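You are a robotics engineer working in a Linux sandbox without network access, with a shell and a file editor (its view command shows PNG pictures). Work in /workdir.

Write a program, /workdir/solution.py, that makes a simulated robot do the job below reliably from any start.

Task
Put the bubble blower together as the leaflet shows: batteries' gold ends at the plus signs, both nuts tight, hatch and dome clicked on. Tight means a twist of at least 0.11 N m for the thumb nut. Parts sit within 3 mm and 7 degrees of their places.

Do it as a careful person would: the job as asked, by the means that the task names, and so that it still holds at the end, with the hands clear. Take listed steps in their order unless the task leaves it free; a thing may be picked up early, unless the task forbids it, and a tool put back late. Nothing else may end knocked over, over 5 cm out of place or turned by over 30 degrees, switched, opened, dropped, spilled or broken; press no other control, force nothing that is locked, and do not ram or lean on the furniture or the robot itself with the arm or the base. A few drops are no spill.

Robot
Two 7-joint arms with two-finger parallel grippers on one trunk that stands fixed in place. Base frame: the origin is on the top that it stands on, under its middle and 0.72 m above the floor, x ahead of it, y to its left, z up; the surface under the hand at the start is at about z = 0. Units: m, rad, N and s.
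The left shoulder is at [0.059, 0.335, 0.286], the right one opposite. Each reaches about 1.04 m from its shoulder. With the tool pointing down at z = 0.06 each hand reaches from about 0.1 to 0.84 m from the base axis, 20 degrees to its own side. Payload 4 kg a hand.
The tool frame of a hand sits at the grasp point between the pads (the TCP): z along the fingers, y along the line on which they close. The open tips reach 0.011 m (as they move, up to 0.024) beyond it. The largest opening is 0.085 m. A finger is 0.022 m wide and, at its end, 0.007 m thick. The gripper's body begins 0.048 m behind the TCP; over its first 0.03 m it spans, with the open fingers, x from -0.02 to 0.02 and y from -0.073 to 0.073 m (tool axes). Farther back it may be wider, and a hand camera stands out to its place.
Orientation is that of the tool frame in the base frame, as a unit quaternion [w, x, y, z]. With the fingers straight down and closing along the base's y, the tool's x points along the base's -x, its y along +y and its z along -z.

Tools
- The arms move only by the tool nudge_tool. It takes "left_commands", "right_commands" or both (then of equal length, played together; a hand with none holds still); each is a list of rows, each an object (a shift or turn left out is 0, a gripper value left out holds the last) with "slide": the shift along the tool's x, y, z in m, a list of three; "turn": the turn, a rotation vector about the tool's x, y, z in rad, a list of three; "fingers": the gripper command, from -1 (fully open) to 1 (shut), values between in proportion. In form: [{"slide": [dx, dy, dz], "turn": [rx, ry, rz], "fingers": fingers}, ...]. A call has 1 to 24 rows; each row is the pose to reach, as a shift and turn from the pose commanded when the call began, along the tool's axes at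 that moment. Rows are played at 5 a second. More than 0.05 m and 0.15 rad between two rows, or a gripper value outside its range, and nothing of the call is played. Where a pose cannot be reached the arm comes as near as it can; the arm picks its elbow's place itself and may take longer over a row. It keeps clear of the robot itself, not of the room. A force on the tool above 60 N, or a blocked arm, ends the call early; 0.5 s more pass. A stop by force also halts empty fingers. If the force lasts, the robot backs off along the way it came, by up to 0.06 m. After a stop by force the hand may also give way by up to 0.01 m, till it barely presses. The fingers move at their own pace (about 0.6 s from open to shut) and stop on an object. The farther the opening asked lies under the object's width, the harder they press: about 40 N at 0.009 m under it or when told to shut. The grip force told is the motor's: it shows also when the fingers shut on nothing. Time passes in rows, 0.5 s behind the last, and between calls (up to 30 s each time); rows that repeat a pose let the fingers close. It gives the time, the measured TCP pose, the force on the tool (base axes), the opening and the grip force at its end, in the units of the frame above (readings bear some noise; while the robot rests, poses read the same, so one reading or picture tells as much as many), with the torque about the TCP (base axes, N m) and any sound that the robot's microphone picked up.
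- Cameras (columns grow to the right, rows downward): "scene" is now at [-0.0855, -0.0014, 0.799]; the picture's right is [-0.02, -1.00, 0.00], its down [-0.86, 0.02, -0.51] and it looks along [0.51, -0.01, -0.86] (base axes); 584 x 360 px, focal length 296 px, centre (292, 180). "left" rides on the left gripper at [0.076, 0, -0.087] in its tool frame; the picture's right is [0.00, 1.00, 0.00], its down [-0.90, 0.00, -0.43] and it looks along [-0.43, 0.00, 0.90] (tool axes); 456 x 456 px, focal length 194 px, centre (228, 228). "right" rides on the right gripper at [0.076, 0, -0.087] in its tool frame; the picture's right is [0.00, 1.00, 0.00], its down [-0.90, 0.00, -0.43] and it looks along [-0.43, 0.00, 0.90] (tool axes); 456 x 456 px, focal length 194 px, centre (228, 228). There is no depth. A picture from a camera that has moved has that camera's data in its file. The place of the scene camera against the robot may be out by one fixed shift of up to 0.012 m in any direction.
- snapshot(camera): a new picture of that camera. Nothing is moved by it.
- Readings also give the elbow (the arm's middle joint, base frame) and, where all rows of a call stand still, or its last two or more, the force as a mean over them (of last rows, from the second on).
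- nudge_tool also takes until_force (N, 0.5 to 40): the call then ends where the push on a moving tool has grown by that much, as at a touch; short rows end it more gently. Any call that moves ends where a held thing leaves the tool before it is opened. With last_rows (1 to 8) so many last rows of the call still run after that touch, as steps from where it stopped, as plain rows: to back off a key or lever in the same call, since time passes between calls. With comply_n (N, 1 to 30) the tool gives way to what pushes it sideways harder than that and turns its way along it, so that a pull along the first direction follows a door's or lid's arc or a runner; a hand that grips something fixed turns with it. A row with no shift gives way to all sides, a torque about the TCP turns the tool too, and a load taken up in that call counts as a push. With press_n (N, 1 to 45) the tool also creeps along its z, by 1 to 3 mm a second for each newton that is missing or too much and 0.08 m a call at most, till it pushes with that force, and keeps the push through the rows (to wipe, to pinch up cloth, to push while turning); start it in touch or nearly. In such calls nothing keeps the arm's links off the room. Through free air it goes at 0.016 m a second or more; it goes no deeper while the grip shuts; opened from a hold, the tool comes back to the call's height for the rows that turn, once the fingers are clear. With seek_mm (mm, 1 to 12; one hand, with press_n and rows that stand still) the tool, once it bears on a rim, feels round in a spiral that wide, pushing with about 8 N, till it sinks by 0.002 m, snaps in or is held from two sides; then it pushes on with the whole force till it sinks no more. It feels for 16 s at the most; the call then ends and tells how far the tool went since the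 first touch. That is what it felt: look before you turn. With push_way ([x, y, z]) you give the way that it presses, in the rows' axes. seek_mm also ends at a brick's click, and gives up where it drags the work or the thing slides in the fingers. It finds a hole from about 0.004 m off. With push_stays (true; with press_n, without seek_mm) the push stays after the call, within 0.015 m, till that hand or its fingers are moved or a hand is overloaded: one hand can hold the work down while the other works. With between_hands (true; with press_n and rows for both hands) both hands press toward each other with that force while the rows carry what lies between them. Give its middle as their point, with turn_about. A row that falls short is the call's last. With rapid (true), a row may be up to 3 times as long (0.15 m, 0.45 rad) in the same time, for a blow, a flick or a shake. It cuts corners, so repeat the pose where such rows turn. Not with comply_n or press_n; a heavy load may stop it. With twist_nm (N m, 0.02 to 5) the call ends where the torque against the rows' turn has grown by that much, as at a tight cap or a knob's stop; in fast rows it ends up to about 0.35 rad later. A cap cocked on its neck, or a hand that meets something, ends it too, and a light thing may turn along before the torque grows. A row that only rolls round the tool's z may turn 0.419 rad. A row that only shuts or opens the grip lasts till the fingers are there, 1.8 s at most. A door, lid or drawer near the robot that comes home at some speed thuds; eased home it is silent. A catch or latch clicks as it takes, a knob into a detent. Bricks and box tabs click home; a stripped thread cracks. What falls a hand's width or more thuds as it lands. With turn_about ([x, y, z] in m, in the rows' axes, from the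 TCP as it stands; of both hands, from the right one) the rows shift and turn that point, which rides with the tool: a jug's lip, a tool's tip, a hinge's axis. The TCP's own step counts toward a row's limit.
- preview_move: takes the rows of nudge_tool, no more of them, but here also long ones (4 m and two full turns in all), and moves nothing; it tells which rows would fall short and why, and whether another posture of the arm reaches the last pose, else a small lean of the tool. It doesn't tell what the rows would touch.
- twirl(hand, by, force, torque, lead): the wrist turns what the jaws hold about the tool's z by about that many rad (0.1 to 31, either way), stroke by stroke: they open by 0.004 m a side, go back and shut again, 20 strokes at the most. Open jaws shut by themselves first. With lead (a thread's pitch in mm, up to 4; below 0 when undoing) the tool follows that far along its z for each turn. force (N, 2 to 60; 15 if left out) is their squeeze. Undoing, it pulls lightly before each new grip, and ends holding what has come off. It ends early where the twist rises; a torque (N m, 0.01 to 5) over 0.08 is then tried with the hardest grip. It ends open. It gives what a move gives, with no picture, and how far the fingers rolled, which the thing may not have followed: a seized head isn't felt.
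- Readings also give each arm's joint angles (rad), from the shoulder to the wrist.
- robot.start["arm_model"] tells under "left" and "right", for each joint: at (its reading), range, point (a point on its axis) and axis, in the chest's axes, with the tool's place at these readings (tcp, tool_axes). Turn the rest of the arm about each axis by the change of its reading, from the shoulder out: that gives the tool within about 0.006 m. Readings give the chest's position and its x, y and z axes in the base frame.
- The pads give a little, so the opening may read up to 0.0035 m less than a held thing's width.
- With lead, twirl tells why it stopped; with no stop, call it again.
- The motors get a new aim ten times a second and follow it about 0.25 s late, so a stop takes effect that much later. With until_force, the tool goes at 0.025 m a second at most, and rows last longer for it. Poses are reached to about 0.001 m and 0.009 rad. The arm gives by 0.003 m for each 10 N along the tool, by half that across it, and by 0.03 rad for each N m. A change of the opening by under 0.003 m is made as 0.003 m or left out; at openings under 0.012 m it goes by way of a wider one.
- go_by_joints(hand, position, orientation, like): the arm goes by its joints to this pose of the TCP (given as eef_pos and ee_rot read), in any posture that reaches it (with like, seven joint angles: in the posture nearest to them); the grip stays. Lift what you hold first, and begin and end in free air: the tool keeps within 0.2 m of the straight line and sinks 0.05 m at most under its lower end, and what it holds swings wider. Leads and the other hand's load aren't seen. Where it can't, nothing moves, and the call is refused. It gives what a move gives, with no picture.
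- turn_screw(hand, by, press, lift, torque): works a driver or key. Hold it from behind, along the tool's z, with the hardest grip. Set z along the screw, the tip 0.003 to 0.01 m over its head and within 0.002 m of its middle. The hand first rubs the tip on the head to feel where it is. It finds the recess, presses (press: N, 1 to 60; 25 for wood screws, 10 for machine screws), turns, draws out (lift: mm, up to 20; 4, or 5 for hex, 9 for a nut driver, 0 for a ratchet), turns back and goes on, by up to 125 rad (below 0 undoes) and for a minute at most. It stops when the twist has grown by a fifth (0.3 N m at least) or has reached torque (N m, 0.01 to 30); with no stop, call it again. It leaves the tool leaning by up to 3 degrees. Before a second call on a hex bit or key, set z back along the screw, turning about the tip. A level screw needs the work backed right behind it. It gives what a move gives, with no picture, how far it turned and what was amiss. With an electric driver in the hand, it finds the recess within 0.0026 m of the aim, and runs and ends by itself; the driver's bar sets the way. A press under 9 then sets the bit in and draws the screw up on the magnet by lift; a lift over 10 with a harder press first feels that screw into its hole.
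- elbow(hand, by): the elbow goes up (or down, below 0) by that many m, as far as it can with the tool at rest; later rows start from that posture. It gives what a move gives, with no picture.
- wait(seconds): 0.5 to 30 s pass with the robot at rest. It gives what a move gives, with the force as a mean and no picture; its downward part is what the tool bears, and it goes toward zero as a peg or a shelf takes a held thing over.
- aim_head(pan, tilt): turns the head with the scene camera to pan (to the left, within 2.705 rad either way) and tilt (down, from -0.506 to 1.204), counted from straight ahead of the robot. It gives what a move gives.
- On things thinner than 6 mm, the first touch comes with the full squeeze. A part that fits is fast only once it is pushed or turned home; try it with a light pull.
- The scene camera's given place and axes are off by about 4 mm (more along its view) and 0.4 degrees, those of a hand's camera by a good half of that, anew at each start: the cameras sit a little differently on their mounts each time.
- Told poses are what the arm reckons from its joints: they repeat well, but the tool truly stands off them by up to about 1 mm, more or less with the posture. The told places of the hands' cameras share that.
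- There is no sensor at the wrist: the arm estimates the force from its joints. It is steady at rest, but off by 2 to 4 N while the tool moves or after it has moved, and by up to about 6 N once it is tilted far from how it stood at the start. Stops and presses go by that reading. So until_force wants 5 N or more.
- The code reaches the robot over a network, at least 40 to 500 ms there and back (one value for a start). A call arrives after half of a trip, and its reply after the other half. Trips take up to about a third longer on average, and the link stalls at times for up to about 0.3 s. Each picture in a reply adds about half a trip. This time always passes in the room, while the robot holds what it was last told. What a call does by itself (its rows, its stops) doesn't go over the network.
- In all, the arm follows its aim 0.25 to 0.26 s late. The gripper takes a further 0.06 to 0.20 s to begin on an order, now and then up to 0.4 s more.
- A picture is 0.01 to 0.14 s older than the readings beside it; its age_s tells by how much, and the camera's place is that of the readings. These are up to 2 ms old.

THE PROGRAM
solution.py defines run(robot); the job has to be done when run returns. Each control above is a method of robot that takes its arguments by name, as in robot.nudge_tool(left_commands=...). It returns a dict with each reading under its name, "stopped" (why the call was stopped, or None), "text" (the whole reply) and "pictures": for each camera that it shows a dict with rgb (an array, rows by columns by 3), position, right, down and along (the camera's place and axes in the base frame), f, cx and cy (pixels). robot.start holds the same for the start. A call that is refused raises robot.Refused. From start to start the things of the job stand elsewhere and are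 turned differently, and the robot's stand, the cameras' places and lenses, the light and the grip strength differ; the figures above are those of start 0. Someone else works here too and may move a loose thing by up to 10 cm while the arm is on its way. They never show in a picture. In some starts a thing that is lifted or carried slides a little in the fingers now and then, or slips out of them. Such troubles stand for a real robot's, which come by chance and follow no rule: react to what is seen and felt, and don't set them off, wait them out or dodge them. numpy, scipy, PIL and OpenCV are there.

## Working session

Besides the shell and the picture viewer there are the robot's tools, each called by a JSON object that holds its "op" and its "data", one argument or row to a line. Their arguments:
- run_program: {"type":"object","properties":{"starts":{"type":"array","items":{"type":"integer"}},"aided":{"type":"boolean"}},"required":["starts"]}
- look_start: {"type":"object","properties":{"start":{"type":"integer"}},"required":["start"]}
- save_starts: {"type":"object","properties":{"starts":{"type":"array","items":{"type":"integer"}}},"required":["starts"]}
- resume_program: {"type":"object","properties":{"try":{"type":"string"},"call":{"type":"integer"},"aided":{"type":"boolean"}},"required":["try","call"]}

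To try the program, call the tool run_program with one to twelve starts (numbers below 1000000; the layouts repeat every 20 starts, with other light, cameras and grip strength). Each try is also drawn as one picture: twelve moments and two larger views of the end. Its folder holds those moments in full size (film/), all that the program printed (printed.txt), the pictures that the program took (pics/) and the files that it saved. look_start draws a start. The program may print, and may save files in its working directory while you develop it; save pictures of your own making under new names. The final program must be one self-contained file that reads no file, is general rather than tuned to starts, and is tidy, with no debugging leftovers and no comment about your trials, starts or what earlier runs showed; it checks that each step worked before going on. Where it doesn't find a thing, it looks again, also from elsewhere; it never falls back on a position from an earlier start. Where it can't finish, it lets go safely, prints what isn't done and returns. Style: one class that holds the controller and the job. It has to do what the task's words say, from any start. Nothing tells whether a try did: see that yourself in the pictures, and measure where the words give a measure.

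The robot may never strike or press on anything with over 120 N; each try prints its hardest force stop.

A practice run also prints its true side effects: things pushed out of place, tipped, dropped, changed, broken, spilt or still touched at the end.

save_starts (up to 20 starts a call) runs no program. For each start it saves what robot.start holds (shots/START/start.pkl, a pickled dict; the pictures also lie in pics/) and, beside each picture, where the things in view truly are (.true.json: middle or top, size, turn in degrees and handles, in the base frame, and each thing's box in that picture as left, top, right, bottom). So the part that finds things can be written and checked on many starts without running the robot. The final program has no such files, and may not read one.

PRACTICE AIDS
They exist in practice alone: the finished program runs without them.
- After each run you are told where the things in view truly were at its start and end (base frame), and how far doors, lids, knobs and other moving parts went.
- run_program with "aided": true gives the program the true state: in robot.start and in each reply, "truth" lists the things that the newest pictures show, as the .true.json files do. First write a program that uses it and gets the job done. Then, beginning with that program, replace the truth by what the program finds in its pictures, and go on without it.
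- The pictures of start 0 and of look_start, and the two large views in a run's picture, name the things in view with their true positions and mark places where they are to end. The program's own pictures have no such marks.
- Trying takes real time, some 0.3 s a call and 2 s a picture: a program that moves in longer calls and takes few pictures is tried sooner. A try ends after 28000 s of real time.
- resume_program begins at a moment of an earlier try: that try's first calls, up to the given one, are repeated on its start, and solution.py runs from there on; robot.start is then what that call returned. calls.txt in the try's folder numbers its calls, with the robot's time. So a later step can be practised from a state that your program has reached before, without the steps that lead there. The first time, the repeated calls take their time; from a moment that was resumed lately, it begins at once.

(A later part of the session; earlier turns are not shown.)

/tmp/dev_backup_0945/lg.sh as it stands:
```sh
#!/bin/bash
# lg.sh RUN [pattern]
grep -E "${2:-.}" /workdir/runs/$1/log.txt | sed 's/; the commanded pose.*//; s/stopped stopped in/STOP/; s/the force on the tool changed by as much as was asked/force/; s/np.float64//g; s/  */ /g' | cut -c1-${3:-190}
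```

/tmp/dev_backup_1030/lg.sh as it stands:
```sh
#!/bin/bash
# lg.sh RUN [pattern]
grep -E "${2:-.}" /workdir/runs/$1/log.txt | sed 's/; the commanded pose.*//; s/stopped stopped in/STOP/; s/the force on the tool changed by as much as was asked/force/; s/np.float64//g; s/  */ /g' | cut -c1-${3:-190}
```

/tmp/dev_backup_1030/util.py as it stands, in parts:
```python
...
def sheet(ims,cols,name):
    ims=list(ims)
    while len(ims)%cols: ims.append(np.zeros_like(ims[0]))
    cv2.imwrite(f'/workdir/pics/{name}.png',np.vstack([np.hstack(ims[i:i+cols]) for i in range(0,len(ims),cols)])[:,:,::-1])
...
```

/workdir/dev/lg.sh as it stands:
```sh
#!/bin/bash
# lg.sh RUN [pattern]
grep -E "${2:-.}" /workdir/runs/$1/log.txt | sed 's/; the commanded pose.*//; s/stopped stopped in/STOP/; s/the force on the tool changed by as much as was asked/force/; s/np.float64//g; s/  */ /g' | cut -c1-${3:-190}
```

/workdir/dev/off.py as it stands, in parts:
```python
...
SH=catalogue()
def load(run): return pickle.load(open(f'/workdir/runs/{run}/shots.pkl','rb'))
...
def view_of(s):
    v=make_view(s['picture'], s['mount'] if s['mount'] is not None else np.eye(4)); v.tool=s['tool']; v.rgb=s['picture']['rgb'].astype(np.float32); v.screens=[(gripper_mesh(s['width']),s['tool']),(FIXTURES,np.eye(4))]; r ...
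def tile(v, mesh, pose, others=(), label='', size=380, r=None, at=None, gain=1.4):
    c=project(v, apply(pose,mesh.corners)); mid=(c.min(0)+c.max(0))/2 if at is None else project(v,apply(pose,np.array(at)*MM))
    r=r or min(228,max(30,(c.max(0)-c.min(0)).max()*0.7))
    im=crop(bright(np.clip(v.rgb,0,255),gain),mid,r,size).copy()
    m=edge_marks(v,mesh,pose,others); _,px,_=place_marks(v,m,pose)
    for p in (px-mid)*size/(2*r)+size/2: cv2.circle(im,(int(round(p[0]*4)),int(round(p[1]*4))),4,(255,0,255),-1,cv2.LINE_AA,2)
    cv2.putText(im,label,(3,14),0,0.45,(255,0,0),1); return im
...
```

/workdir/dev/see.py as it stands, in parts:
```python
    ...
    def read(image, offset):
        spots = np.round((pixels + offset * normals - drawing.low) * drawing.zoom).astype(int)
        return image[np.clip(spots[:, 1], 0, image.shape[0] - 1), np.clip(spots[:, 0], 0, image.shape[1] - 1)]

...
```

{"op": "run_program", "data": {
  "starts": [320,321,322,323,325,326,327,329],
  "aided": true
}}

```text
start 320: the program ran to its end; ended at 265 s after 170 calls; force stops 0; side effects: none; picture: runs/036_start320/film.png
truly, at the start (base frame, m): bubble blower body middle [0.576, 0.087, 0.029], turned 63.0 degrees; toy motor middle [0.478, -0.115, 0.014], turned 110.0 degrees; soap pump middle [0.201, 0.012, 0.02], turned -148.0 degrees; toy speaker middle [0.231, 0.184, 0.011], turned 149.0 degrees; soap tank middle [0.348, 0.182, 0.014], turned -130.0 degrees; toy trigger middle [0.135, 0.048, 0.019], turned -38.0 degrees; large gear middle [0.403, 0.073, 0.015], turned 32.0 degrees; bubble blower cover middle [0.866, 0.098, 0.026], turned 153.0 degrees; fan wheel middle [0.26, 0.014, 0.015], turned 17.0 degrees; bubble nozzle middle [0.09,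 -0.099, 0.02], turned -24.0 degrees; battery middle [0.84, -0.086, 0.013], turned -180.0 degrees; toy switch middle [0.081, 0.09, 0.019], turned 157.0 degrees; battery middle [0.755, -0.086, 0.013], turned -180.0 degrees; thumb nut middle [0.403, -0.123, 0.014], turned -29.0 degrees; thumb nut middle [0.287, -0.119, 0.014], turned -48.0 degrees; battery hatch middle [0.172, -0.063, 0.016], turned -32.0 degrees
truly, at the end (base frame, m): bubble blower body middle [0.576, 0.088, 0.029], turned 63.0 degrees; toy motor middle [0.495, 0.075, 0.024], turned 63.0 degrees; soap pump middle [0.201, 0.012, 0.02], turned -149.0 degrees; toy speaker middle [0.509, 0.016, 0.021], turned 108.0 degrees; soap tank middle [0.568, 0.125, 0.027], turned -105.0 degrees; toy trigger middle [0.135, 0.048, 0.019], turned -38.0 degrees; large gear middle [0.403, 0.073, 0.015], turned 32.0 degrees; small gear middle [0.175, 0.204, 0.009], turned 33.0 degrees; bubble blower cover middle [0.866, 0.098, 0.026], turned 153.0 degrees; fan wheel middle [0.26, 0.014, 0.015], turned 17.0 degrees; bubble nozzle middle [0.584, 0.203, 0.024], turned 64.0 degrees; toy switch middle [0.524, 0.043, 0.023], turned 63.0 degrees; thumb nut middle [0.403, -0.123, 0.014], turned -29.0 degrees; thumb nut middle [0.287, -0.119, 0.014], turned -48.0 degrees; battery hatch middle [0.172, -0.063, 0.016], turned -32.0 degrees; gold dome middle [0.59, -0.161, 0.014], turned -145.0 degrees
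Not done: there is no way to put the tank down; tank (step 5); pump (step 6); trigger (step 7); fan (step 8); small gear (step 9); large gear (step 10); battery (step 11); battery (step 12); cover (step 13); nut (step 14); nut (step 15); dome (step 16); hatch (step 17)
end sim 265 wall 500 cpu 65

start 321: the program ran to its end; ended at 826 s after 404 calls; force stops 0; side effects: none; picture: runs/036_start321/film.png
truly, at the start (base frame, m): bubble blower body middle [0.512, 0.046, 0.029], turned -180.0 degrees; toy motor middle [0.314, -0.151, 0.014], turned 30.0 degrees; soap pump middle [0.196, 0.07, 0.02], turned -14.0 degrees; toy speaker middle [0.26, 0.02, 0.017], turned 80.0 degrees; soap tank middle [0.304, 0.016, 0.02], turned 92.0 degrees; toy trigger middle [0.114, 0.208, 0.013], turned -178.0 degrees; large gear middle [0.34, 0.197, 0.009], turned -169.0 degrees; small gear middle [0.172, 0.192, 0.009], turned -41.0 degrees; bubble blower cover middle [0.837, 0.1, 0.026], turned -147.0 degrees; fan wheel middle [0.25, 0.198, 0.009], turned 175.0 degrees; bubble nozzle middle [0.217, -0.126, 0.02], turned -170.0 degrees; battery middle [0.84, -0.086, 0.013], turned -180.0 degrees; toy switch middle [0.128, 0.058, 0.019], turned -89.0 degrees; battery middle [0.755, -0.086, 0.013], turned -180.0 degrees; thumb nut middle [0.321, -0.075, 0.014], turned 4.0 degrees; thumb nut middle [0.247, -0.183, 0.014], turned 177.0 degrees
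truly, at the end (base frame, m): bubble blower body middle [0.513, 0.047, 0.029], turned 180.0 degrees; toy motor middle [0.561, -0.02, 0.024], turned -180.0 degrees; soap pump middle [0.453, 0.024, 0.024], turned 0.0 degrees; toy speaker middle [0.608, 0.019, 0.021], turned 50.0 degrees; soap tank middle [0.46, 0.067, 0.024], turned 0.0 degrees; toy trigger middle [0.552, 0.046, 0.023], turned 177.0 degrees; large gear middle [0.527, 0.026, 0.02], turned 102.0 degrees; small gear middle [0.516, 0.0, 0.03], turned -142.0 degrees; bubble blower cover middle [0.837, 0.1, 0.026], turned -147.0 degrees; fan wheel middle [0.486, 0.0, 0.03], turned 159.0 degrees; bubble nozzle middle [0.407, 0.002, 0.024], turned 180.0 degrees; battery middle [0.84, -0.086, 0.013], turned -180.0 degrees; battery middle [0.755, -0.086, 0.013], turned -180.0 degrees; thumb nut middle [0.321, -0.075, 0.014], turned 3.0 degrees; thumb nut middle [0.247, -0.183, 0.014], turned 177.0 degrees; battery hatch middle [0.153, -0.016, 0.016], turned -161.0 degrees
Not done: the large gear does not go into its place; large gear (step 10); battery (step 11); battery (step 12); cover (step 13); nut (step 14); nut (step 15); dome (step 16); hatch (step 17)
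end sim 826 wall 1593 cpu 482

start 322: the program ran to its end; ended at 1163 s after 600 calls; force stops 0; side effects: none; picture: runs/036_start322/film.png
truly, at the start (base frame, m): bubble blower body middle [0.512, 0.046, 0.029], turned 180.0 degrees; toy motor middle [0.32, -0.06, 0.014], turned 47.0 degrees; soap pump middle [0.195, 0.007, 0.02], turned -4.0 degrees; toy speaker middle [0.247, 0.052, 0.017], turned -11.0 degrees; soap tank middle [0.324, 0.178, 0.014], turned -67.0 degrees; toy trigger middle [0.111, 0.12, 0.019], turned -61.0 degrees; large gear middle [0.243, 0.123, 0.015], turned -132.0 degrees; small gear middle [0.238, 0.203, 0.009], turned 41.0 degrees; bubble blower cover middle [0.81, 0.078, 0.026], turned -88.0 degrees; fan wheel middle [0.346, 0.029, 0.015], turned -122.0 degrees; bubble nozzle middle [0.243, -0.107, 0.02], turned -176.0 degrees; battery middle [0.84, -0.086, 0.013], turned 180.0 degrees; toy switch middle [0.12, 0.045, 0.019], turned 147.0 degrees; battery middle [0.755, -0.086, 0.013], turned 180.0 degrees; thumb nut middle [0.37, -0.123, 0.014], turned 33.0 degrees; thumb nut middle [0.267, -0.182, 0.014], turned 170.0 degrees
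truly, at the end (base frame, m): bubble blower body middle [0.514, 0.046, 0.029], turned 180.0 degrees; toy trigger middle [0.552, 0.044, 0.023], turned 179.0 degrees; bubble blower cover middle [0.524, 0.046, 0.042], turned 180.0 degrees; bubble nozzle middle [0.408, 0.001, 0.024], turned 180.0 degrees; thumb nut middle [0.614, -0.019, 0.056], turned 60.0 degrees; thumb nut middle [0.442, -0.015, 0.056], turned -150.0 degrees; battery hatch middle [0.595, 0.093, 0.047], turned 180.0 degrees; gold dome middle [0.533, 0.009, 0.064], turned 172.0 degrees; bubble blower leaflet middle [0.52, -0.305, 0.133], turned 180.0 degrees
The bubble blower is put together.
end sim 1162 wall 1703 cpu 134

start 323: the program ran to its end; ended at 232 s after 154 calls; force stops 0; side effects: none; picture: runs/036_start323/film.png
truly, at the start (base frame, m): bubble blower body middle [0.547, 0.102, 0.029], turned 97.0 degrees; toy motor middle [0.497, -0.084, 0.014], turned 100.0 degrees; soap pump middle [0.2, 0.187, 0.014], turned 166.0 degrees; toy speaker middle [0.278, 0.143, 0.017], turned -49.0 degrees; soap tank middle [0.175, 0.062, 0.02], turned -63.0 degrees; toy trigger middle [0.09, 0.044, 0.019], turned 34.0 degrees; large gear middle [0.411, 0.094, 0.015], turned -103.0 degrees; small gear middle [0.303, 0.046, 0.015], turned 152.0 degrees; bubble blower cover middle [0.849, 0.134, 0.026], turned 138.0 degrees; fan wheel middle [0.244, 0.04, 0.015], turned 26.0 degrees; bubble nozzle middle [0.246, -0.032, 0.02], turned -170.0 degrees; battery middle [0.84, -0.086, 0.013], turned 180.0 degrees; toy switch middle [0.121, 0.214, 0.013], turned 24.0 degrees; battery middle [0.755, -0.086, 0.013], turned 180.0 degrees; thumb nut middle [0.374, -0.104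, 0.014], turned 126.0 degrees; thumb nut middle [0.223, -0.094, 0.014], turned -110.0 degrees
truly, at the end (base frame, m): bubble blower body middle [0.547, 0.102, 0.029], turned 97.0 degrees; toy motor middle [0.497, -0.084, 0.014], turned 100.0 degrees; soap pump middle [0.2, 0.187, 0.014], turned 166.0 degrees; toy speaker middle [0.278, 0.143, 0.017], turned -49.0 degrees; soap tank middle [0.175, 0.062, 0.02], turned -63.0 degrees; toy trigger middle [0.09, 0.044, 0.019], turned 34.0 degrees; large gear middle [0.411, 0.094, 0.015], turned -103.0 degrees; small gear middle [0.303, 0.046, 0.015], turned 152.0 degrees; bubble blower cover middle [0.849, 0.134, 0.026], turned 138.0 degrees; fan wheel middle [0.244, 0.04, 0.015], turned 26.0 degrees; bubble nozzle middle [0.246, -0.032, 0.02], turned -170.0 degrees; battery middle [0.755, -0.086, 0.013], turned 180.0 degrees; thumb nut middle [0.374, -0.104, 0.014], turned 126.0 degrees; thumb nut middle [0.223, -0.094, 0.014], turned -110.0 degrees; battery hatch middle [0.124, -0.064, 0.016], turned 49.0 degrees; gold dome middle [0.594, -0.085, 0.014], turned 127.0 degrees
Not done: the switch does not go into its place; switch (step 1); speaker (step 2); motor (step 3); nozzle (step 4); tank (step 5); pump (step 6); trigger (step 7); fan (step 8); small gear (step 9); large gear (step 10); battery (step 11); battery (step 12); cover (step 13); nut (step 14); nut (step 15); dome (step 16); hatch (step 17)
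end sim 232 wall 455 cpu 87

start 325: the program ran to its end; ended at 1509 s after 991 calls; force stops 0; side effects: none; picture: runs/036_start325/film.png
truly, at the start (base frame, m): bubble blower body middle [0.512, 0.046, 0.029], turned -180.0 degrees; toy motor middle [0.488, -0.083, 0.014], turned 39.0 degrees; soap pump middle [0.192, 0.114, 0.02], turned 16.0 degrees; toy speaker middle [0.261, 0.108, 0.017], turned -122.0 degrees; soap tank middle [0.289, 0.034, 0.02], turned -47.0 degrees; toy trigger middle [0.127, 0.039, 0.019], turned -170.0 degrees; large gear middle [0.391, 0.203, 0.009], turned -64.0 degrees; small gear middle [0.35, 0.024, 0.015], turned -60.0 degrees; bubble blower cover middle [0.778, 0.074, 0.026], turned -68.0 degrees; fan wheel middle [0.279, 0.187, 0.009], turned -146.0 degrees; bubble nozzle middle [0.104, -0.1, 0.02], turned 153.0 degrees; battery middle [0.84, -0.086, 0.013], turned -180.0 degrees; toy switch middle [0.136, 0.28, 0.013], turned -55.0 degrees; battery middle [0.755, -0.086, 0.013], turned -180.0 degrees; thumb nut middle [0.393, -0.142, 0.014], turned -64.0 degrees; thumb nut middle [0.232, -0.157, 0.014], turned -87.0 degrees
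truly, at the end (base frame, m): bubble blower body middle [0.51, 0.046, 0.029], turned -179.0 degrees; toy trigger middle [0.55, 0.045, 0.023], turned 175.0 degrees; bubble blower cover middle [0.52, 0.046, 0.042], turned -178.0 degrees; bubble nozzle middle [0.405, -0.002, 0.024], turned -179.0 degrees; battery middle [0.576, 0.095, 0.025], turned -89.0 degrees; battery middle [0.603, 0.094, 0.025], turned 92.0 degrees; thumb nut middle [0.612, -0.016, 0.06], turned -156.0 degrees; thumb nut middle [0.44, -0.017, 0.056], turned -59.0 degrees; battery hatch middle [0.51, 0.085, 0.016], turned -168.0 degrees; gold dome middle [0.531, 0.009, 0.064], turned -69.0 degrees; bubble blower leaflet middle [0.52, -0.305, 0.133], turned 180.0 degrees
Not done: the hatch does not go into its place; hatch (step 17)
end sim 1509 wall 2342 cpu 368

start 326: the program ran to its end; ended at 867 s after 397 calls; force stops 0; side effects: none; picture: runs/036_start326/film.png
truly, at the start (base frame, m): bubble blower body middle [0.512, 0.046, 0.029], turned 180.0 degrees; toy motor middle [0.603, -0.146, 0.014], turned 143.0 degrees; soap pump middle [0.358, 0.205, 0.014], turned -55.0 degrees; toy speaker middle [0.266, 0.121, 0.017], turned -3.0 degrees; soap tank middle [0.333, 0.136, 0.02], turned 48.0 degrees; toy trigger middle [0.127, 0.039, 0.019], turned -170.0 degrees; large gear middle [0.21, 0.108, 0.015], turned -5.0 degrees; small gear middle [0.189, 0.186, 0.009], turned -16.0 degrees; bubble blower cover middle [0.81, 0.081, 0.026], turned 159.0 degrees; fan wheel middle [0.33, 0.038, 0.015], turned 180.0 degrees; bubble nozzle middle [0.261, -0.145, 0.02], turned 114.0 degrees; battery middle [0.84, -0.086, 0.013], turned 180.0 degrees; battery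 middle [0.755, -0.086, 0.013], turned 180.0 degrees; thumb nut middle [0.378, -0.167, 0.014], turned 82.0 degrees; thumb nut middle [0.26, -0.095, 0.014], turned 180.0 degrees; battery hatch middle [0.165, -0.042, 0.016], turned -90.0 degrees
truly, at the end (base frame, m): bubble blower body middle [0.512, 0.046, 0.029], turned -180.0 degrees; toy motor middle [0.561, -0.021, 0.024], turned -180.0 degrees; soap pump middle [0.452, 0.024, 0.024], turned 0.0 degrees; toy speaker middle [0.607, 0.019, 0.021], turned 114.0 degrees; soap tank middle [0.459, 0.066, 0.024], turned 1.0 degrees; toy trigger middle [0.55, 0.045, 0.023], turned -179.0 degrees; large gear middle [0.21, 0.108, 0.015], turned -5.0 degrees; bubble blower cover middle [0.81, 0.081, 0.026], turned 159.0 degrees; fan wheel middle [0.485, -0.001, 0.03], turned 158.0 degrees; bubble nozzle middle [0.406, 0.0, 0.024], turned -180.0 degrees; battery middle [0.84, -0.086, 0.013], turned 180.0 degrees; battery middle [0.755, -0.086, 0.013], turned 180.0 degrees; thumb nut middle [0.378, -0.167, 0.014], turned 82.0 degrees; thumb nut middle [0.26, -0.095, 0.014], turned 180.0 degrees; battery hatch middle [0.165, -0.042, 0.016], turned -90.0 degrees; gold dome middle [0.668, -0.128, 0.014], turned -68.0 degrees
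Not done: the small gear does not go into its place; small gear (step 9); large gear (step 10); battery (step 11); battery (step 12); cover (step 13); nut (step 14); nut (step 15); dome (step 16); hatch (step 17)
end sim 867 wall 1563 cpu 434

start 327: the program ran to its end; ended at 1074 s after 597 calls; force stops 0; side effects: none; picture: runs/036_start327/film.png
truly, at the start (base frame, m): bubble blower body middle [0.512, 0.046, 0.029], turned 180.0 degrees; toy motor middle [0.346, -0.072, 0.014], turned -95.0 degrees; soap pump middle [0.265, 0.157, 0.016], turned -112.0 degrees; toy speaker middle [0.343, 0.093, 0.017], turned 58.0 degrees; soap tank middle [0.27, 0.051, 0.02], turned -114.0 degrees; toy trigger middle [0.126, 0.054, 0.019], turned -170.0 degrees; large gear middle [0.341, 0.15, 0.013], turned 143.0 degrees; small gear middle [0.23, 0.107, 0.015], turned -97.0 degrees; bubble blower cover middle [0.812, 0.068, 0.026], turned 103.0 degrees; fan wheel middle [0.33, 0.038, 0.015], turned 180.0 degrees; bubble nozzle middle [0.258, -0.046, 0.02], turned 90.0 degrees; battery middle [0.84, -0.086, 0.013], turned 180.0 degrees; toy switch middle [0.119, 0.162, 0.006], turned -42.0 degrees; battery middle [0.755, -0.086, 0.013], turned 180.0 degrees; thumb nut middle [0.297, -0.149, 0.014], turned -54.0 degrees; thumb nut middle [0.23, -0.108, 0.014], turned 64.0 degrees
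truly, at the end (base frame, m): bubble blower body middle [0.511, 0.053, 0.029], turned -179.0 degrees; toy motor middle [0.56, -0.013, 0.024], turned 180.0 degrees; soap pump middle [0.451, 0.03, 0.024], turned -180.0 degrees; toy speaker middle [0.606, 0.026, 0.021], turned -29.0 degrees; soap tank middle [0.458, 0.073, 0.024], turned 0.0 degrees; toy trigger middle [0.549, 0.052, 0.023], turned -180.0 degrees; large gear middle [0.341, 0.15, 0.013], turned 143.0 degrees; small gear middle [0.522, -0.012, 0.019], turned -95.0 degrees; bubble blower cover middle [0.812, 0.068, 0.026], turned 103.0 degrees; fan wheel middle [0.484, 0.006, 0.03], turned 133.0 degrees; bubble nozzle middle [0.406, 0.006, 0.024], turned -178.0 degrees; battery middle [0.84, -0.086, 0.013], turned 180.0 degrees; toy switch middle [0.574, 0.027, 0.023], turned 1.0 degrees; battery middle [0.755, -0.086, 0.013], turned 180.0 degrees; thumb nut middle [0.297, -0.149, 0.014], turned -54.0 degrees; thumb nut middle [0.23, -0.108, 0.014], turned 64.0 degrees
Not done: the small gear does not go into its place; small gear (step 9); large gear (step 10); battery (step 11); battery (step 12); cover (step 13); nut (step 14); nut (step 15); dome (step 16); hatch (step 17)
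end sim 1074 wall 1753 cpu 349

start 329: the program ran to its end; ended at 824 s after 410 calls; force stops 0; side effects: none; picture: runs/036_start329/film.png
truly, at the start (base frame, m): bubble blower body middle [0.512, 0.046, 0.029], turned -180.0 degrees; toy motor middle [0.408, -0.1, 0.014], turned 25.0 degrees; soap pump middle [0.339, -0.003, 0.02], turned -113.0 degrees; toy speaker middle [0.221, 0.164, 0.012], turned 175.0 degrees; soap tank middle [0.296, 0.198, 0.014], turned -163.0 degrees; toy trigger middle [0.127, 0.039, 0.019], turned -170.0 degrees; large gear middle [0.273, 0.059, 0.015], turned -108.0 degrees; small gear middle [0.339, 0.058, 0.015], turned 94.0 degrees; bubble blower cover middle [0.861, 0.111, 0.026], turned 163.0 degrees; fan wheel middle [0.38, 0.198, 0.009], turned -151.0 degrees; bubble nozzle middle [0.24, -0.058, 0.02], turned -23.0 degrees; battery middle [0.84, -0.086, 0.013], turned -180.0 degrees; toy switch middle [0.105, 0.122, 0.019], turned 99.0 degrees; battery middle [0.755, -0.086, 0.013], turned -180.0 degrees; thumb nut middle [0.297, -0.127, 0.014], turned 38.0 degrees; thumb nut middle [0.169, -0.148, 0.014], turned -10.0 degrees
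truly, at the end (base frame, m): bubble blower body middle [0.512, 0.046, 0.029], turned 180.0 degrees; toy motor middle [0.408, -0.1, 0.014], turned 25.0 degrees; soap pump middle [0.339, -0.003, 0.02], turned -113.0 degrees; toy speaker middle [0.594, 0.057, 0.022], turned 136.0 degrees; soap tank middle [0.296, 0.198, 0.014], turned -163.0 degrees; toy trigger middle [0.127, 0.039, 0.019], turned -170.0 degrees; large gear middle [0.273, 0.059, 0.015], turned -108.0 degrees; small gear middle [0.339, 0.058, 0.015], turned 94.0 degrees; bubble blower cover middle [0.861, 0.111, 0.026], turned 162.0 degrees; fan wheel middle [0.38, 0.198, 0.009], turned -151.0 degrees; bubble nozzle middle [0.24, -0.058, 0.02], turned -23.0 degrees; battery middle [0.755, -0.086, 0.013], turned -180.0 degrees; thumb nut middle [0.297, -0.127, 0.014], turned 38.0 degrees; thumb nut middle [0.169, -0.148, 0.014], turned -10.0 degrees; battery hatch middle [0.114, -0.074, 0.016], turned -25.0 degrees; gold dome middle [0.594, -0.118, 0.014], turned -152.0 degrees
Not done: the speaker does not go into its place; speaker (step 2); motor (step 3); nozzle (step 4); tank (step 5); pump (step 6); trigger (step 7); fan (step 8); small gear (step 9); large gear (step 10); battery (step 11); battery (step 12); cover (step 13); nut (step 14); nut (step 15); dome (step 16); hatch (step 17)
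end sim 824 wall 1362 cpu 346
```

```bash
cd /workdir; dev/lg.sh 036_start323 . 200 | awk -F'[|\\]]' '$2>=28 && $2<=62' | grep -v -E 'offset|confirm|found (?!sw)' | cut -c1-200 | grep -v 'found [^s]' | head -50; dev/lg.sh 036_start323 '==' 120 | tail -12
```

```text
[43|31] mount right 4 [ 0.6 -1.8 5.2] yaw -0.0 tilt 0.1 0.78
[43|31] cal body #13/4 [548.4 103.2 6.4] yaw 96.8 tilt 0.1
[43|31] body body #6/3 [548.6 103.2 6.4] yaw 96.7 tilt 0.3 0.78 [-0. -0.1 -0. ] yaw -0.0 tilt 0.2
[43|31] found small gear #9/2 [304.6 46.9 6.1] yaw 62.6 tilt 0.0 0.74 140 [(72, 119), (68, 118)] None err [ 1.6 0.9 -0.4] true tilt 0 yaw 152.0
[43|31] found switch #7/1 [122.8 215.5 0. ] yaw -155.9 tilt 0.0 0.76 108 [(97, 90), (97, 90)] None err [ 1.8 1.5 -0.9] true tilt 0 yaw 24.0
[43|31] found speaker #7/4 [279.8 144. 6. ] yaw -56.0 tilt 0.0 0.79 163 [(88, 24), (79, 180)] None err [ 1.8 1. -0.6] true tilt 0 yaw -49.0
[43|31] CHECKPOINT 0 switch cpu 48
[43|31] == switch ('right', 3.7, 'direct', 0.014, '[122.8 215.5 36.5] yaw 114.1 tilt 0.0')
[77|33] look switch #14/1 [122.7 216.6 0. ] yaw -156.9 tilt 0.1 0.8
[80|36] near switch #15/2 [122.7 216.6 -0.3] yaw -156.9 tilt 0.2 0.81
[81|38] held switch #16/1 [123.3 217. -0.3] yaw -157.2 tilt 0.2 0.81
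[81|38] width 0.0118 0.012 21.4 in hand [ 0.4 -0.2 0.7] yaw 0.0 tilt 0.5
[81|38] elbow [ 1.8 0.92 0.62 1.48 -0.61 0.93 -2.17] True
[88|41] DROP switch [-52. 52.5 54.7] yaw -179.9 tilt 0.2
[92|44] SLIP switch [502.6 45.6 61.6] yaw -83.3 tilt 0.4
[92|44] stopped None
[92|44] CHECKPOINT 0 switch cpu 52
[100|53] body body #20/1 [547.9 103. 6.1] yaw 96.8 tilt 0.2 0.77 [-0.2 0.7 -0.3] yaw 0.0 tilt 0.2
[100|53] found switch #19/2 [530.9 79.9 20.8] yaw -130.2 tilt 89.4 0.77 148 [(123, 91), (107, 90)] None err [ 1.1 0.9 -0.1] true tilt 90 yaw 5.0
[100|53] CHECKPOINT 0 switch cpu 54
[100|53] == switch None
[100|53] CHECKPOINT 0 switch cpu 54
[109|62] body body #23/2 [548.1 103.4 6.5] yaw 96.8 tilt 0.1 0.74 [ 0.4 -0.2 0.4] yaw 0.1 tilt 0.1
[109|62] found switch #24/4 [531.2 79.8 20.8] yaw 139.3 tilt 88.4 0.76 131 [(120, 89), (96, 92)] None err [ 1.3 0.8 -0.5] true tilt 90 yaw 5.0
[109|62] CHECKPOINT 0 switch cpu 57
[109|62] == switch None
[109|62] CHECKPOINT 0 switch cpu 57
[43|31] == switch ('right', 3.7, 'direct', 0.014, '[122.8 215.5 36.5] yaw 114.1 tilt 0.0')
[100|53] == switch None
[109|62] == switch None
[120|71] == switch None
[131|80] == switch None
[144|89] == switch None
[155|98] == switch None
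[167|107] == switch None
[177|116] == switch None
[189|125] == switch None
[200|134] == switch None
[211|143] == switch Nonegrep: warning: ? at start of expression
```

```bash
cd /workdir; for s in 320 321 322 325 326 327 329; do echo == $s;  dev/lg.sh 036_start$s 'DROP|SLIP|== .*(PINCH|None)|placed|LOAD SH' 110 | awk '/DROP/{n=0} {k=$2" "$3" "$4; if (k==last) c++; else {if(c) print "   x" c; c=0; print}; last=k}' | cut -c1-110 | grep -v 'placed' | head -40; done
```

```text
== 320
[223|142] DROP tank [27.8 43.6 55.1] yaw 0.4 tilt 0.1
[226|145] SLIP tank [550.4 133.2 61.7] yaw 63.7 tilt 0.1
[235|154] == tank ('left', 9.2, 'PINCH to 0', 0.014, '[578.1 122.1 48.6] yaw 164.5 tilt 30.0')
== 321
[159|98] DROP nozzle [147.8 81. 55.2] yaw -0.2 tilt 0.1
[162|101] SLIP nozzle [362.9 -36.1 61.9] yaw 179.9 tilt 0.7
[170|110] == nozzle ('right', 10.5, 'PINCH to 1', 0.014, '[395.8 -36.8 47.2] yaw 177.5 tilt 45.0')
[311|231] DROP small gear [53. 12.9 56.1] yaw 0.5 tilt 0.1
[314|234] SLIP small gear [457.8 32.6 62. ] yaw -179.9 tilt 0.1
[320|243] == small gear ('right', 9.9, 'PINCH to 0', 0.014, '[455.5 44.1 50.6] yaw -97.6 tilt 30.3')
[399|292] DROP large gear [-8.1 27.9 55.5] yaw 149.8 tilt 0.1
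[402|295] SLIP large gear [520.7 17.6 62.9] yaw -30.1 tilt 0.1
[408|304] == large gear None
== 322
[98|40] DROP switch [10.2 35.3 53.7] yaw 179.8 tilt 0.2
[103|43] SLIP switch [499.9 10.6 61.5] yaw -0.4 tilt 0.1
[173|80] DROP speaker [-97.5 25.8 56.6] yaw -59.9 tilt 0.2
[178|83] SLIP speaker [607.5 19.5 63.2] yaw 120.0 tilt 0.4
[188|92] == speaker ('right', 10.4, 'PINCH to 0', 0.014, '[605.7 19.2 46.8] yaw -132.9 tilt 15.6')
[351|169] DROP nozzle [126.8 86.3 54. ] yaw 0.1 tilt 0.1
[355|172] SLIP nozzle [383.1 -41.6 60. ] yaw 180.0 tilt 0.4
[366|181] == nozzle ('left', 13.5, 'PINCH to 1', 0.014, '[395.3 -62.4 50.5] yaw 178.6 tilt 51.2')
[468|233] DROP tank [ 84.9 -49.3 54.3] yaw 179.7 tilt 0.3
[473|236] SLIP tank [425.8 95.5 60.8] yaw -0.4 tilt 0.3
[487|246] == tank ('right', 9.1, 'PINCH to 0', 0.014, '[394.3 90.3 33.4] yaw -9.9 tilt 45.0')
[825|421] DROP battery [-134.9 0.4 55.3] yaw 90.2 tilt 0.1
[830|424] SLIP battery [646.2 46.3 61.9] yaw -89.6 tilt 0.1
[911|468] SLIP cover [809.5 65.3 85.2] yaw -88.0 tilt 0.4
[960|492] LOAD SHIFTED
   x1
== 325
[40|31] == switch ('right', 4.6, 'PINCH to 0', 0.014, '[143.1 270. 30.5] yaw 124.3 tilt 15.0')
   x1
[138|69] DROP switch [ 5.6 -2.5 56.7] yaw 179.5 tilt 0.1
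[142|72] SLIP switch [505.4 47.9 63.1] yaw -0.2 tilt 0.3
[152|82] == switch ('right', 8.5, 'PINCH to 0', 0.014, '[528.1 75. 32.7] yaw -55.5 tilt 45.0')
[225|135] DROP speaker [-23.3 22.2 55.6] yaw -59.9 tilt 0.3
[229|138] SLIP speaker [534.2 23.9 61.5] yaw 119.9 tilt 0.5
[235|147] == speaker ('right', 42.3, 'PINCH to 90', 0.004, '[502.8 25.6 41.3] yaw -65.0 tilt 30.0')
   x1
[396|242] DROP motor [-57. 82.6 55.9] yaw -0.2 tilt 0.1
[400|245] SLIP motor [567.8 -37.1 61.4] yaw 179.6 tilt 0.0
[419|257] == motor ('right', 4.1, 'PINCH to 0', 0.014, '[555.6 -35.8 45.4] yaw 93.2 tilt 0.1')
[510|319] DROP nozzle [96.9 31.5 55.2] yaw -0.1 tilt 0.3
[514|322] SLIP nozzle [415.4 14.4 60.9] yaw 179.9 tilt 0.3
[524|332] == nozzle ('left', 9.2, 'PINCH to 1', 0.014, '[392.3 4.1 39.4] yaw -133.6 tilt 47.1')
[780|535] DROP large gear [ 3.6 -3.8 56.3] yaw 90.0 tilt 0.3
[784|538] SLIP large gear [504.8 49.6 61.9] yaw -89.0 tilt 0.4
[791|547] == large gear ('right', 6.4, 'PINCH to 0', 0.014, '[505.2 67. 42.4] yaw -92.5 tilt 15.1')
[871|599] DROP battery [-138.3 16.8 55.9] yaw -90.0 tilt 0.1
[874|602] SLIP battery [646.8 31.6 61.5] yaw 91.0 tilt 0.1
[883|612] == battery ('left', 12.8, 'PINCH to 0', 0.004, '[646.4 44.5 35.4] yaw -88.8 tilt 0.0')
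[964|665] DROP battery [-115.5 -11.8 55.2] yaw 89.9 tilt 0.2
[967|668] SLIP battery [624.6 59.4 60.8] yaw -89.0 tilt 0.3
[1102|758] DROP nut [-126.2 58.1 60.6] yaw -90.0 tilt 0.2
[1105|761] SLIP nut [636.7 -9.7 66.9] yaw 91.4 tilt 0.3
   x1
[1250|879] DROP hatch [-40.4 -25.8 54.1] yaw 0.1 tilt 0.4
[1254|882] SLIP hatch [548.6 72.4 60.3] yaw -178.6 tilt 0.5
[1262|891] == hatch None
== 326
[98|44] DROP switch [-8.4 31. 55.8] yaw -179.9 tilt 0.3
[101|47] SLIP switch [519.5 14. 61.7] yaw -0.3 tilt 0.4
[144|84] DROP speaker [-54.7 11.3 53.9] yaw 120.2 tilt 0.2
[147|87] SLIP speaker [564.8 33.1 59.9] yaw -60.2 tilt 0.4
[156|96] == speaker ('right', 13.7, 'PINCH to 0', 0.014, '[507.3 80.7 38.7] yaw -63.4 tilt 20.6')
[238|148] DROP motor [-81.7 117.7 54.7] yaw -0.2 tilt 0.3
[242|151] SLIP motor [591.5 -73. 60.3] yaw 179.6 tilt 0.1
[428|284] DROP small gear [36.9 20.5 56.2] yaw -90.0 tilt 0.2
[432|287] SLIP small gear [474.1 24.8 62.5] yaw 90.0 tilt 0.4
[439|296] == small gear None
== 327
[43|31] == switch ('right', 10.0, 'PINCH to 0', 0.014, '[126.9 169.2 30.5] yaw -134.3 tilt 30.0')
[122|64] DROP switch [-62.4 32.4 56. ] yaw -180.0 tilt 0.2
[125|67] SLIP switch [572.2 11.4 62.5] yaw -0.2 tilt 0.5
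[149|80] == switch ('right', 8.4, 'PINCH to 0', 0.014, '[559.6 34.9 48.7] yaw 71.9 tilt 30.0')
[242|138] DROP speaker [-46.1 8.1 55.5] yaw 60.2 tilt 0.4
[245|141] SLIP speaker [557.7 37.9 61.7] yaw -120.0 tilt 0.1
[253|150] == speaker ('left', 11.0, 'PINCH to 0', 0.014, '[530.8 70.3 38.5] yaw 91.7 tilt 30.5')
[366|234] DROP tank [ 80.4 -22.7 55.9] yaw 0.1 tilt 0.3
[370|237] SLIP tank [430.8 69. 61.5] yaw -179.7 tilt 0.4
[378|246] == tank ('left', 10.0, 'PINCH to 0', 0.014, '[404.1 69.7 37.8] yaw 0.0 tilt 15.0')
[439|286] == pump ('left', 4.6, 'PINCH to 0', 0.014, '[265.2 155.4 34.7] yaw -111.7 tilt 0.1')
[477|316] DROP pump [119.7 -11.1 56. ] yaw 179.9 tilt 0.3
[481|319] SLIP pump [391.9 57.6 61.6] yaw -0.2 tilt 0.4
[557|376] DROP fan [112.7 19.1 56. ] yaw 90.1 tilt 0.0
[561|379] SLIP fan [398. 26.6 61.3] yaw -89.8 tilt 0.2
[599|410] == fan ('left', 7.9, 'PINCH to 0', 0.014, '[389. 40.4 44.7] yaw 105.8 tilt 15.0')
[690|472] DROP small gear [11.2 46.9 55.4] yaw 45.2 tilt 0.2
[693|475] SLIP small gear [499.9 -0.8 61.4] yaw -134.6 tilt 0.2
[702|484] == small gear ('right', 27.1, 'PINCH to 0', 0.014, '[518. -38.8 41.4] yaw -162.9 tilt 42.4')
== 329
[100|51] == speaker ('right', 9.6, 'PINCH to 0', 0.014, '[220.2 169.9 31.3] yaw -95.0 tilt 16.0')
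[234|145] DROP speaker [-44.7 19. 56.6] yaw 60.1 tilt 0.3
[237|148] SLIP speaker [556.5 28.3 63.3] yaw -119.8 tilt 0.4
[246|157] == speaker None
```

```bash
cd /workdir; cat > /tmp/a.py <<'E'
exec(open('/workdir/dev/off.py').read())
ims=[]
for run,name,call in (('036_start323','switch',62),('036_start321','large gear',304),('036_start326','small gear',296),('036_start329','speaker',157),('036_start325','hatch',891),('036_start327','small gear',484),('036_start327','small gear',590),('036_start320','tank',154)):
    D=load(run)
    f=[f for f in D['fits'] if f['label']=='found' and f['name']==name and D['shots'][f['views'][-1]]['call']<=call][-1]
    print(run,name,f['extra'])
    for n in f['views'][:2]:
        ims.append(tile(view_of(D['shots'][n]),SH[name],f['pose'],[(SH[a],p) for a,p in f['others'] if a],f'{run[-3:]} {name} {n}',size=370,r=75,gain=1.3))
sheet(ims,4,'a')
E
python /tmp/a.py; dev/lg.sh 036_start320 . 200 | awk -F'[|\\]]' '$2>=154' | grep -v -E 'offset|confirm'| head -30; dev/lg.sh 036_start327 . 200 | awk -F'[|\\]]' '$2>=484' | grep -v -E 'offset|confirm|CHECK|body'| head -30
```

```text
036_start323 switch (0.7592193003349903, 131, [(120, 89), (96, 92)], None, 'err [ 1.3  0.8 -0.5] true tilt 90 yaw 5.0')
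036_start321 large gear (0.6965097061356484, 173, [(118, 43), (86, 153)], None, 'err [ 0.2 -0.5 -0.7] true tilt 136 yaw 102.0')
036_start326 small gear (0.6759244420828603, 98, [(55, 62), (42, 116)], None, 'err [ 0.4 -0.6 -0.2] true tilt 120 yaw 15.0')
036_start329 speaker (0.5631890685152073, 106, [(98, 90), (98, 90)], None, 'err [-0.1  1.5 -0.5] true tilt 90 yaw 136.0')
036_start325 hatch (0.7902617529370771, 686, [(579, 1), (576, 2)], None, None)
036_start327 small gear (0.6799670800801794, 108, [(37, 115), (36, 116)], None, 'err [ 1.1  0.3 -0.4] true tilt 120 yaw -112.0')
036_start327 small gear (0.7475680632962597, 121, [(44, 115), (32, 115)], None, 'err [-0.2 -1.  -0.2] true tilt 120 yaw -95.0')
036_start320 tank (0.7282054770344959, 236, [(207, 91), (204, 89)], None, 'err [ 0.4  0.9 -0.5] true tilt 90 yaw -105.0')
[235|154] body body #58/3 [577.1 88.8 6.2] yaw 63.3 tilt 0.3 0.7 [-0.3 -0. -0.4] yaw -0.0 tilt 0.3
[235|154] found tank #59/4 [555.7 128.4 26.3] yaw 74.5 tilt 89.2 0.73 236 [(207, 91), (204, 89)] None err [ 0.4 0.9 -0.5] true tilt 90 yaw -105.0
[235|154] CHECKPOINT 4 tank cpu 63
[235|154] == tank ('left', 9.2, 'PINCH to 0', 0.014, '[578.1 122.1 48.6] yaw 164.5 tilt 30.0')
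[244|156] look tank #60/1 [556. 128.6 27.3] yaw -105.9 tilt 88.7 0.8
[248|159] near tank #61/2 [555.8 128.6 26.6] yaw -106.0 tilt 89.2 0.77
[249|161] held tank #62/1 [555.4 129. 26.3] yaw -106.2 tilt 89.9 0.72
[249|161] width 0.032 0.032 35.7 in hand [-0. 0.1 1.4] yaw 0.3 tilt 1.5
[249|161] spot [664.5 72.3 30.9] yaw 104.4 tilt 57.0 -> [670. 50. 6.] yaw 13.9 tilt 0.0
[249|161] elbow [ 0.34 1.4 -0.16 0.34 0.1 1.97 -0.13] False
[251|162] no route ['[664.5 72.3 44.9] yaw 104.4 tilt 57.0']
[251|162] spot [664.5 47.3 30.9] yaw 104.4 tilt 57.0 -> [670. 25. 6.] yaw 13.9 tilt 0.0
[251|162] elbow [ 0.34 1.4 -0.16 0.34 0.1 1.97 -0.13] False
[252|163] no route ['[664.5 47.3 44.9] yaw 104.4 tilt 57.0']
[252|163] spot [689.5 72.3 30.9] yaw 104.4 tilt 57.0 -> [695. 50. 6.] yaw 13.9 tilt 0.0
[252|163] elbow [ 0.34 1.4 -0.16 0.34 0.1 1.97 -0.13] False
[254|164] no route ['[689.5 72.3 44.9] yaw 104.4 tilt 57.0']
[254|164] spot [678.4 9.1 30.9] yaw -135.6 tilt 57.0 -> [695. 25. 6.] yaw 133.9 tilt 0.0
[254|164] elbow [ 0.34 1.4 -0.16 0.34 0.1 1.97 -0.13] False
[255|165] no route ['[678.4 9.1 44.9] yaw -135.6 tilt 57.0']
[255|165] spot [672.7 -5.5 30.9] yaw -165.6 tilt 57.0 -> [695. -0. 6.] yaw 103.9 tilt 0.0
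[255|165] elbow [ 0.34 1.4 -0.16 0.34 0.1 1.97 -0.13] False
[256|166] no route ['[672.7 -5.5 44.9] yaw -165.6 tilt 57.0']
[258|167] STOP row 3 (left hand): force
[702|484] found small gear #172/4 [510.6 -28.2 22.7] yaw -173.4 tilt 61.1 0.68 108 [(37, 115), (36, 116)] None err [ 1.1 0.3 -0.4] true tilt 120 yaw -112.0
[702|484] == small gear ('right', 27.1, 'PINCH to 0', 0.014, '[518. -38.8 41.4] yaw -162.9 tilt 42.4')
[727|489] look small gear #173/1 [508.1 -29.3 23.6] yaw -175.1 tilt 61.1 0.78
[731|492] near small gear #174/2 [507.8 -29.1 22.9] yaw -175.0 tilt 60.9 0.73
[734|494] held small gear #175/1 [506.9 -24.2 26. ] yaw -176.7 tilt 60.9 0.39
[734|494] width 0.0109 0.0235 29.3 in hand [ 0.7 -0.1 8.7] yaw 2.0 tilt 0.7
[746|505] found small gear #179/4 [514.4 -14. 22.9] yaw 164.0 tilt 61.0 0.74 127 [(52, 115), (41, 115)] None err [-0.2 -1.2 -0.3] true tilt 120 yaw -95.0
[746|505] == small gear None
[780|514] found small gear #183/4 [514.2 -13.9 23.2] yaw -15.6 tilt 61.1 0.73 118 [(39, 116), (30, 119)] None err [-0.4 -1.1 0. ] true tilt 120 yaw -95.0
[780|514] == small gear None
[814|523] found small gear #187/4 [514.2 -13.8 22.5] yaw -16.2 tilt 60.7 0.77 138 [(52, 115), (37, 116)] None err [-0.4 -1. -0.6] true tilt 120 yaw -95.0
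[814|523] == small gear None
[843|532] found small gear #191/4 [514.3 -13.8 23.3] yaw -15.5 tilt 61.2 0.74 120 [(39, 115), (34, 119)] None err [-0.3 -1. 0.2] true tilt 120 yaw -95.0
[843|532] == small gear None
[876|541] found small gear #195/4 [514.4 -13.8 22.7] yaw -15.7 tilt 60.5 0.75 137 [(49, 115), (44, 116)] None err [-0.3 -1. -0.5] true tilt 120 yaw -95.0
[876|541] == small gear None
[907|550] found small gear #199/4 [514.2 -13.8 22.9] yaw -15.8 tilt 61.1 0.75 118 [(46, 115), (31, 115)] None err [-0.4 -0.9 -0.2] true tilt 120 yaw -95.0
[907|550] == small gear None
[939|559] found small gear #203/4 [514.2 -13.9 22.7] yaw 163.8 tilt 60.9 0.76 137 [(42, 75), (41, 116)] None err [-0.4 -1.1 -0.4] true tilt 120 yaw -95.0
[939|559] == small gear None
[969|568] found small gear #207/4 [514.2 -13.9 22.9] yaw 164.5 tilt 61.0 0.74 120 [(39, 116), (34, 115)] None err [-0.4 -1. -0.2] true tilt 120 yaw -95.0
[969|568] == small gear None
[1001|577] found small gear #211/4 [514.2 -13.9 22.6] yaw -16.0 tilt 60.8 0.77 137 [(40, 116), (37, 115)] None err [-0.4 -1.1 -0.5] true tilt 120 yaw -95.0
[1001|577] == small gear None
[1031|586] found small gear #215/4 [514.4 -13.8 22.9] yaw -16.0 tilt 61.2 0.75 121 [(44, 115), (32, 115)] None err [-0.2 -1. -0.2] true tilt 120 yaw -95.0
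[1031|586] == small gear None
[1061|595] found small gear #219/4 [514.1 -13.9 23. ] yaw -16.1 tilt 60.7 0.77 138 [(43, 116), (43, 75)] None err [-0.5 -1.1 -0.2] true tilt 120 yaw -95.0
```

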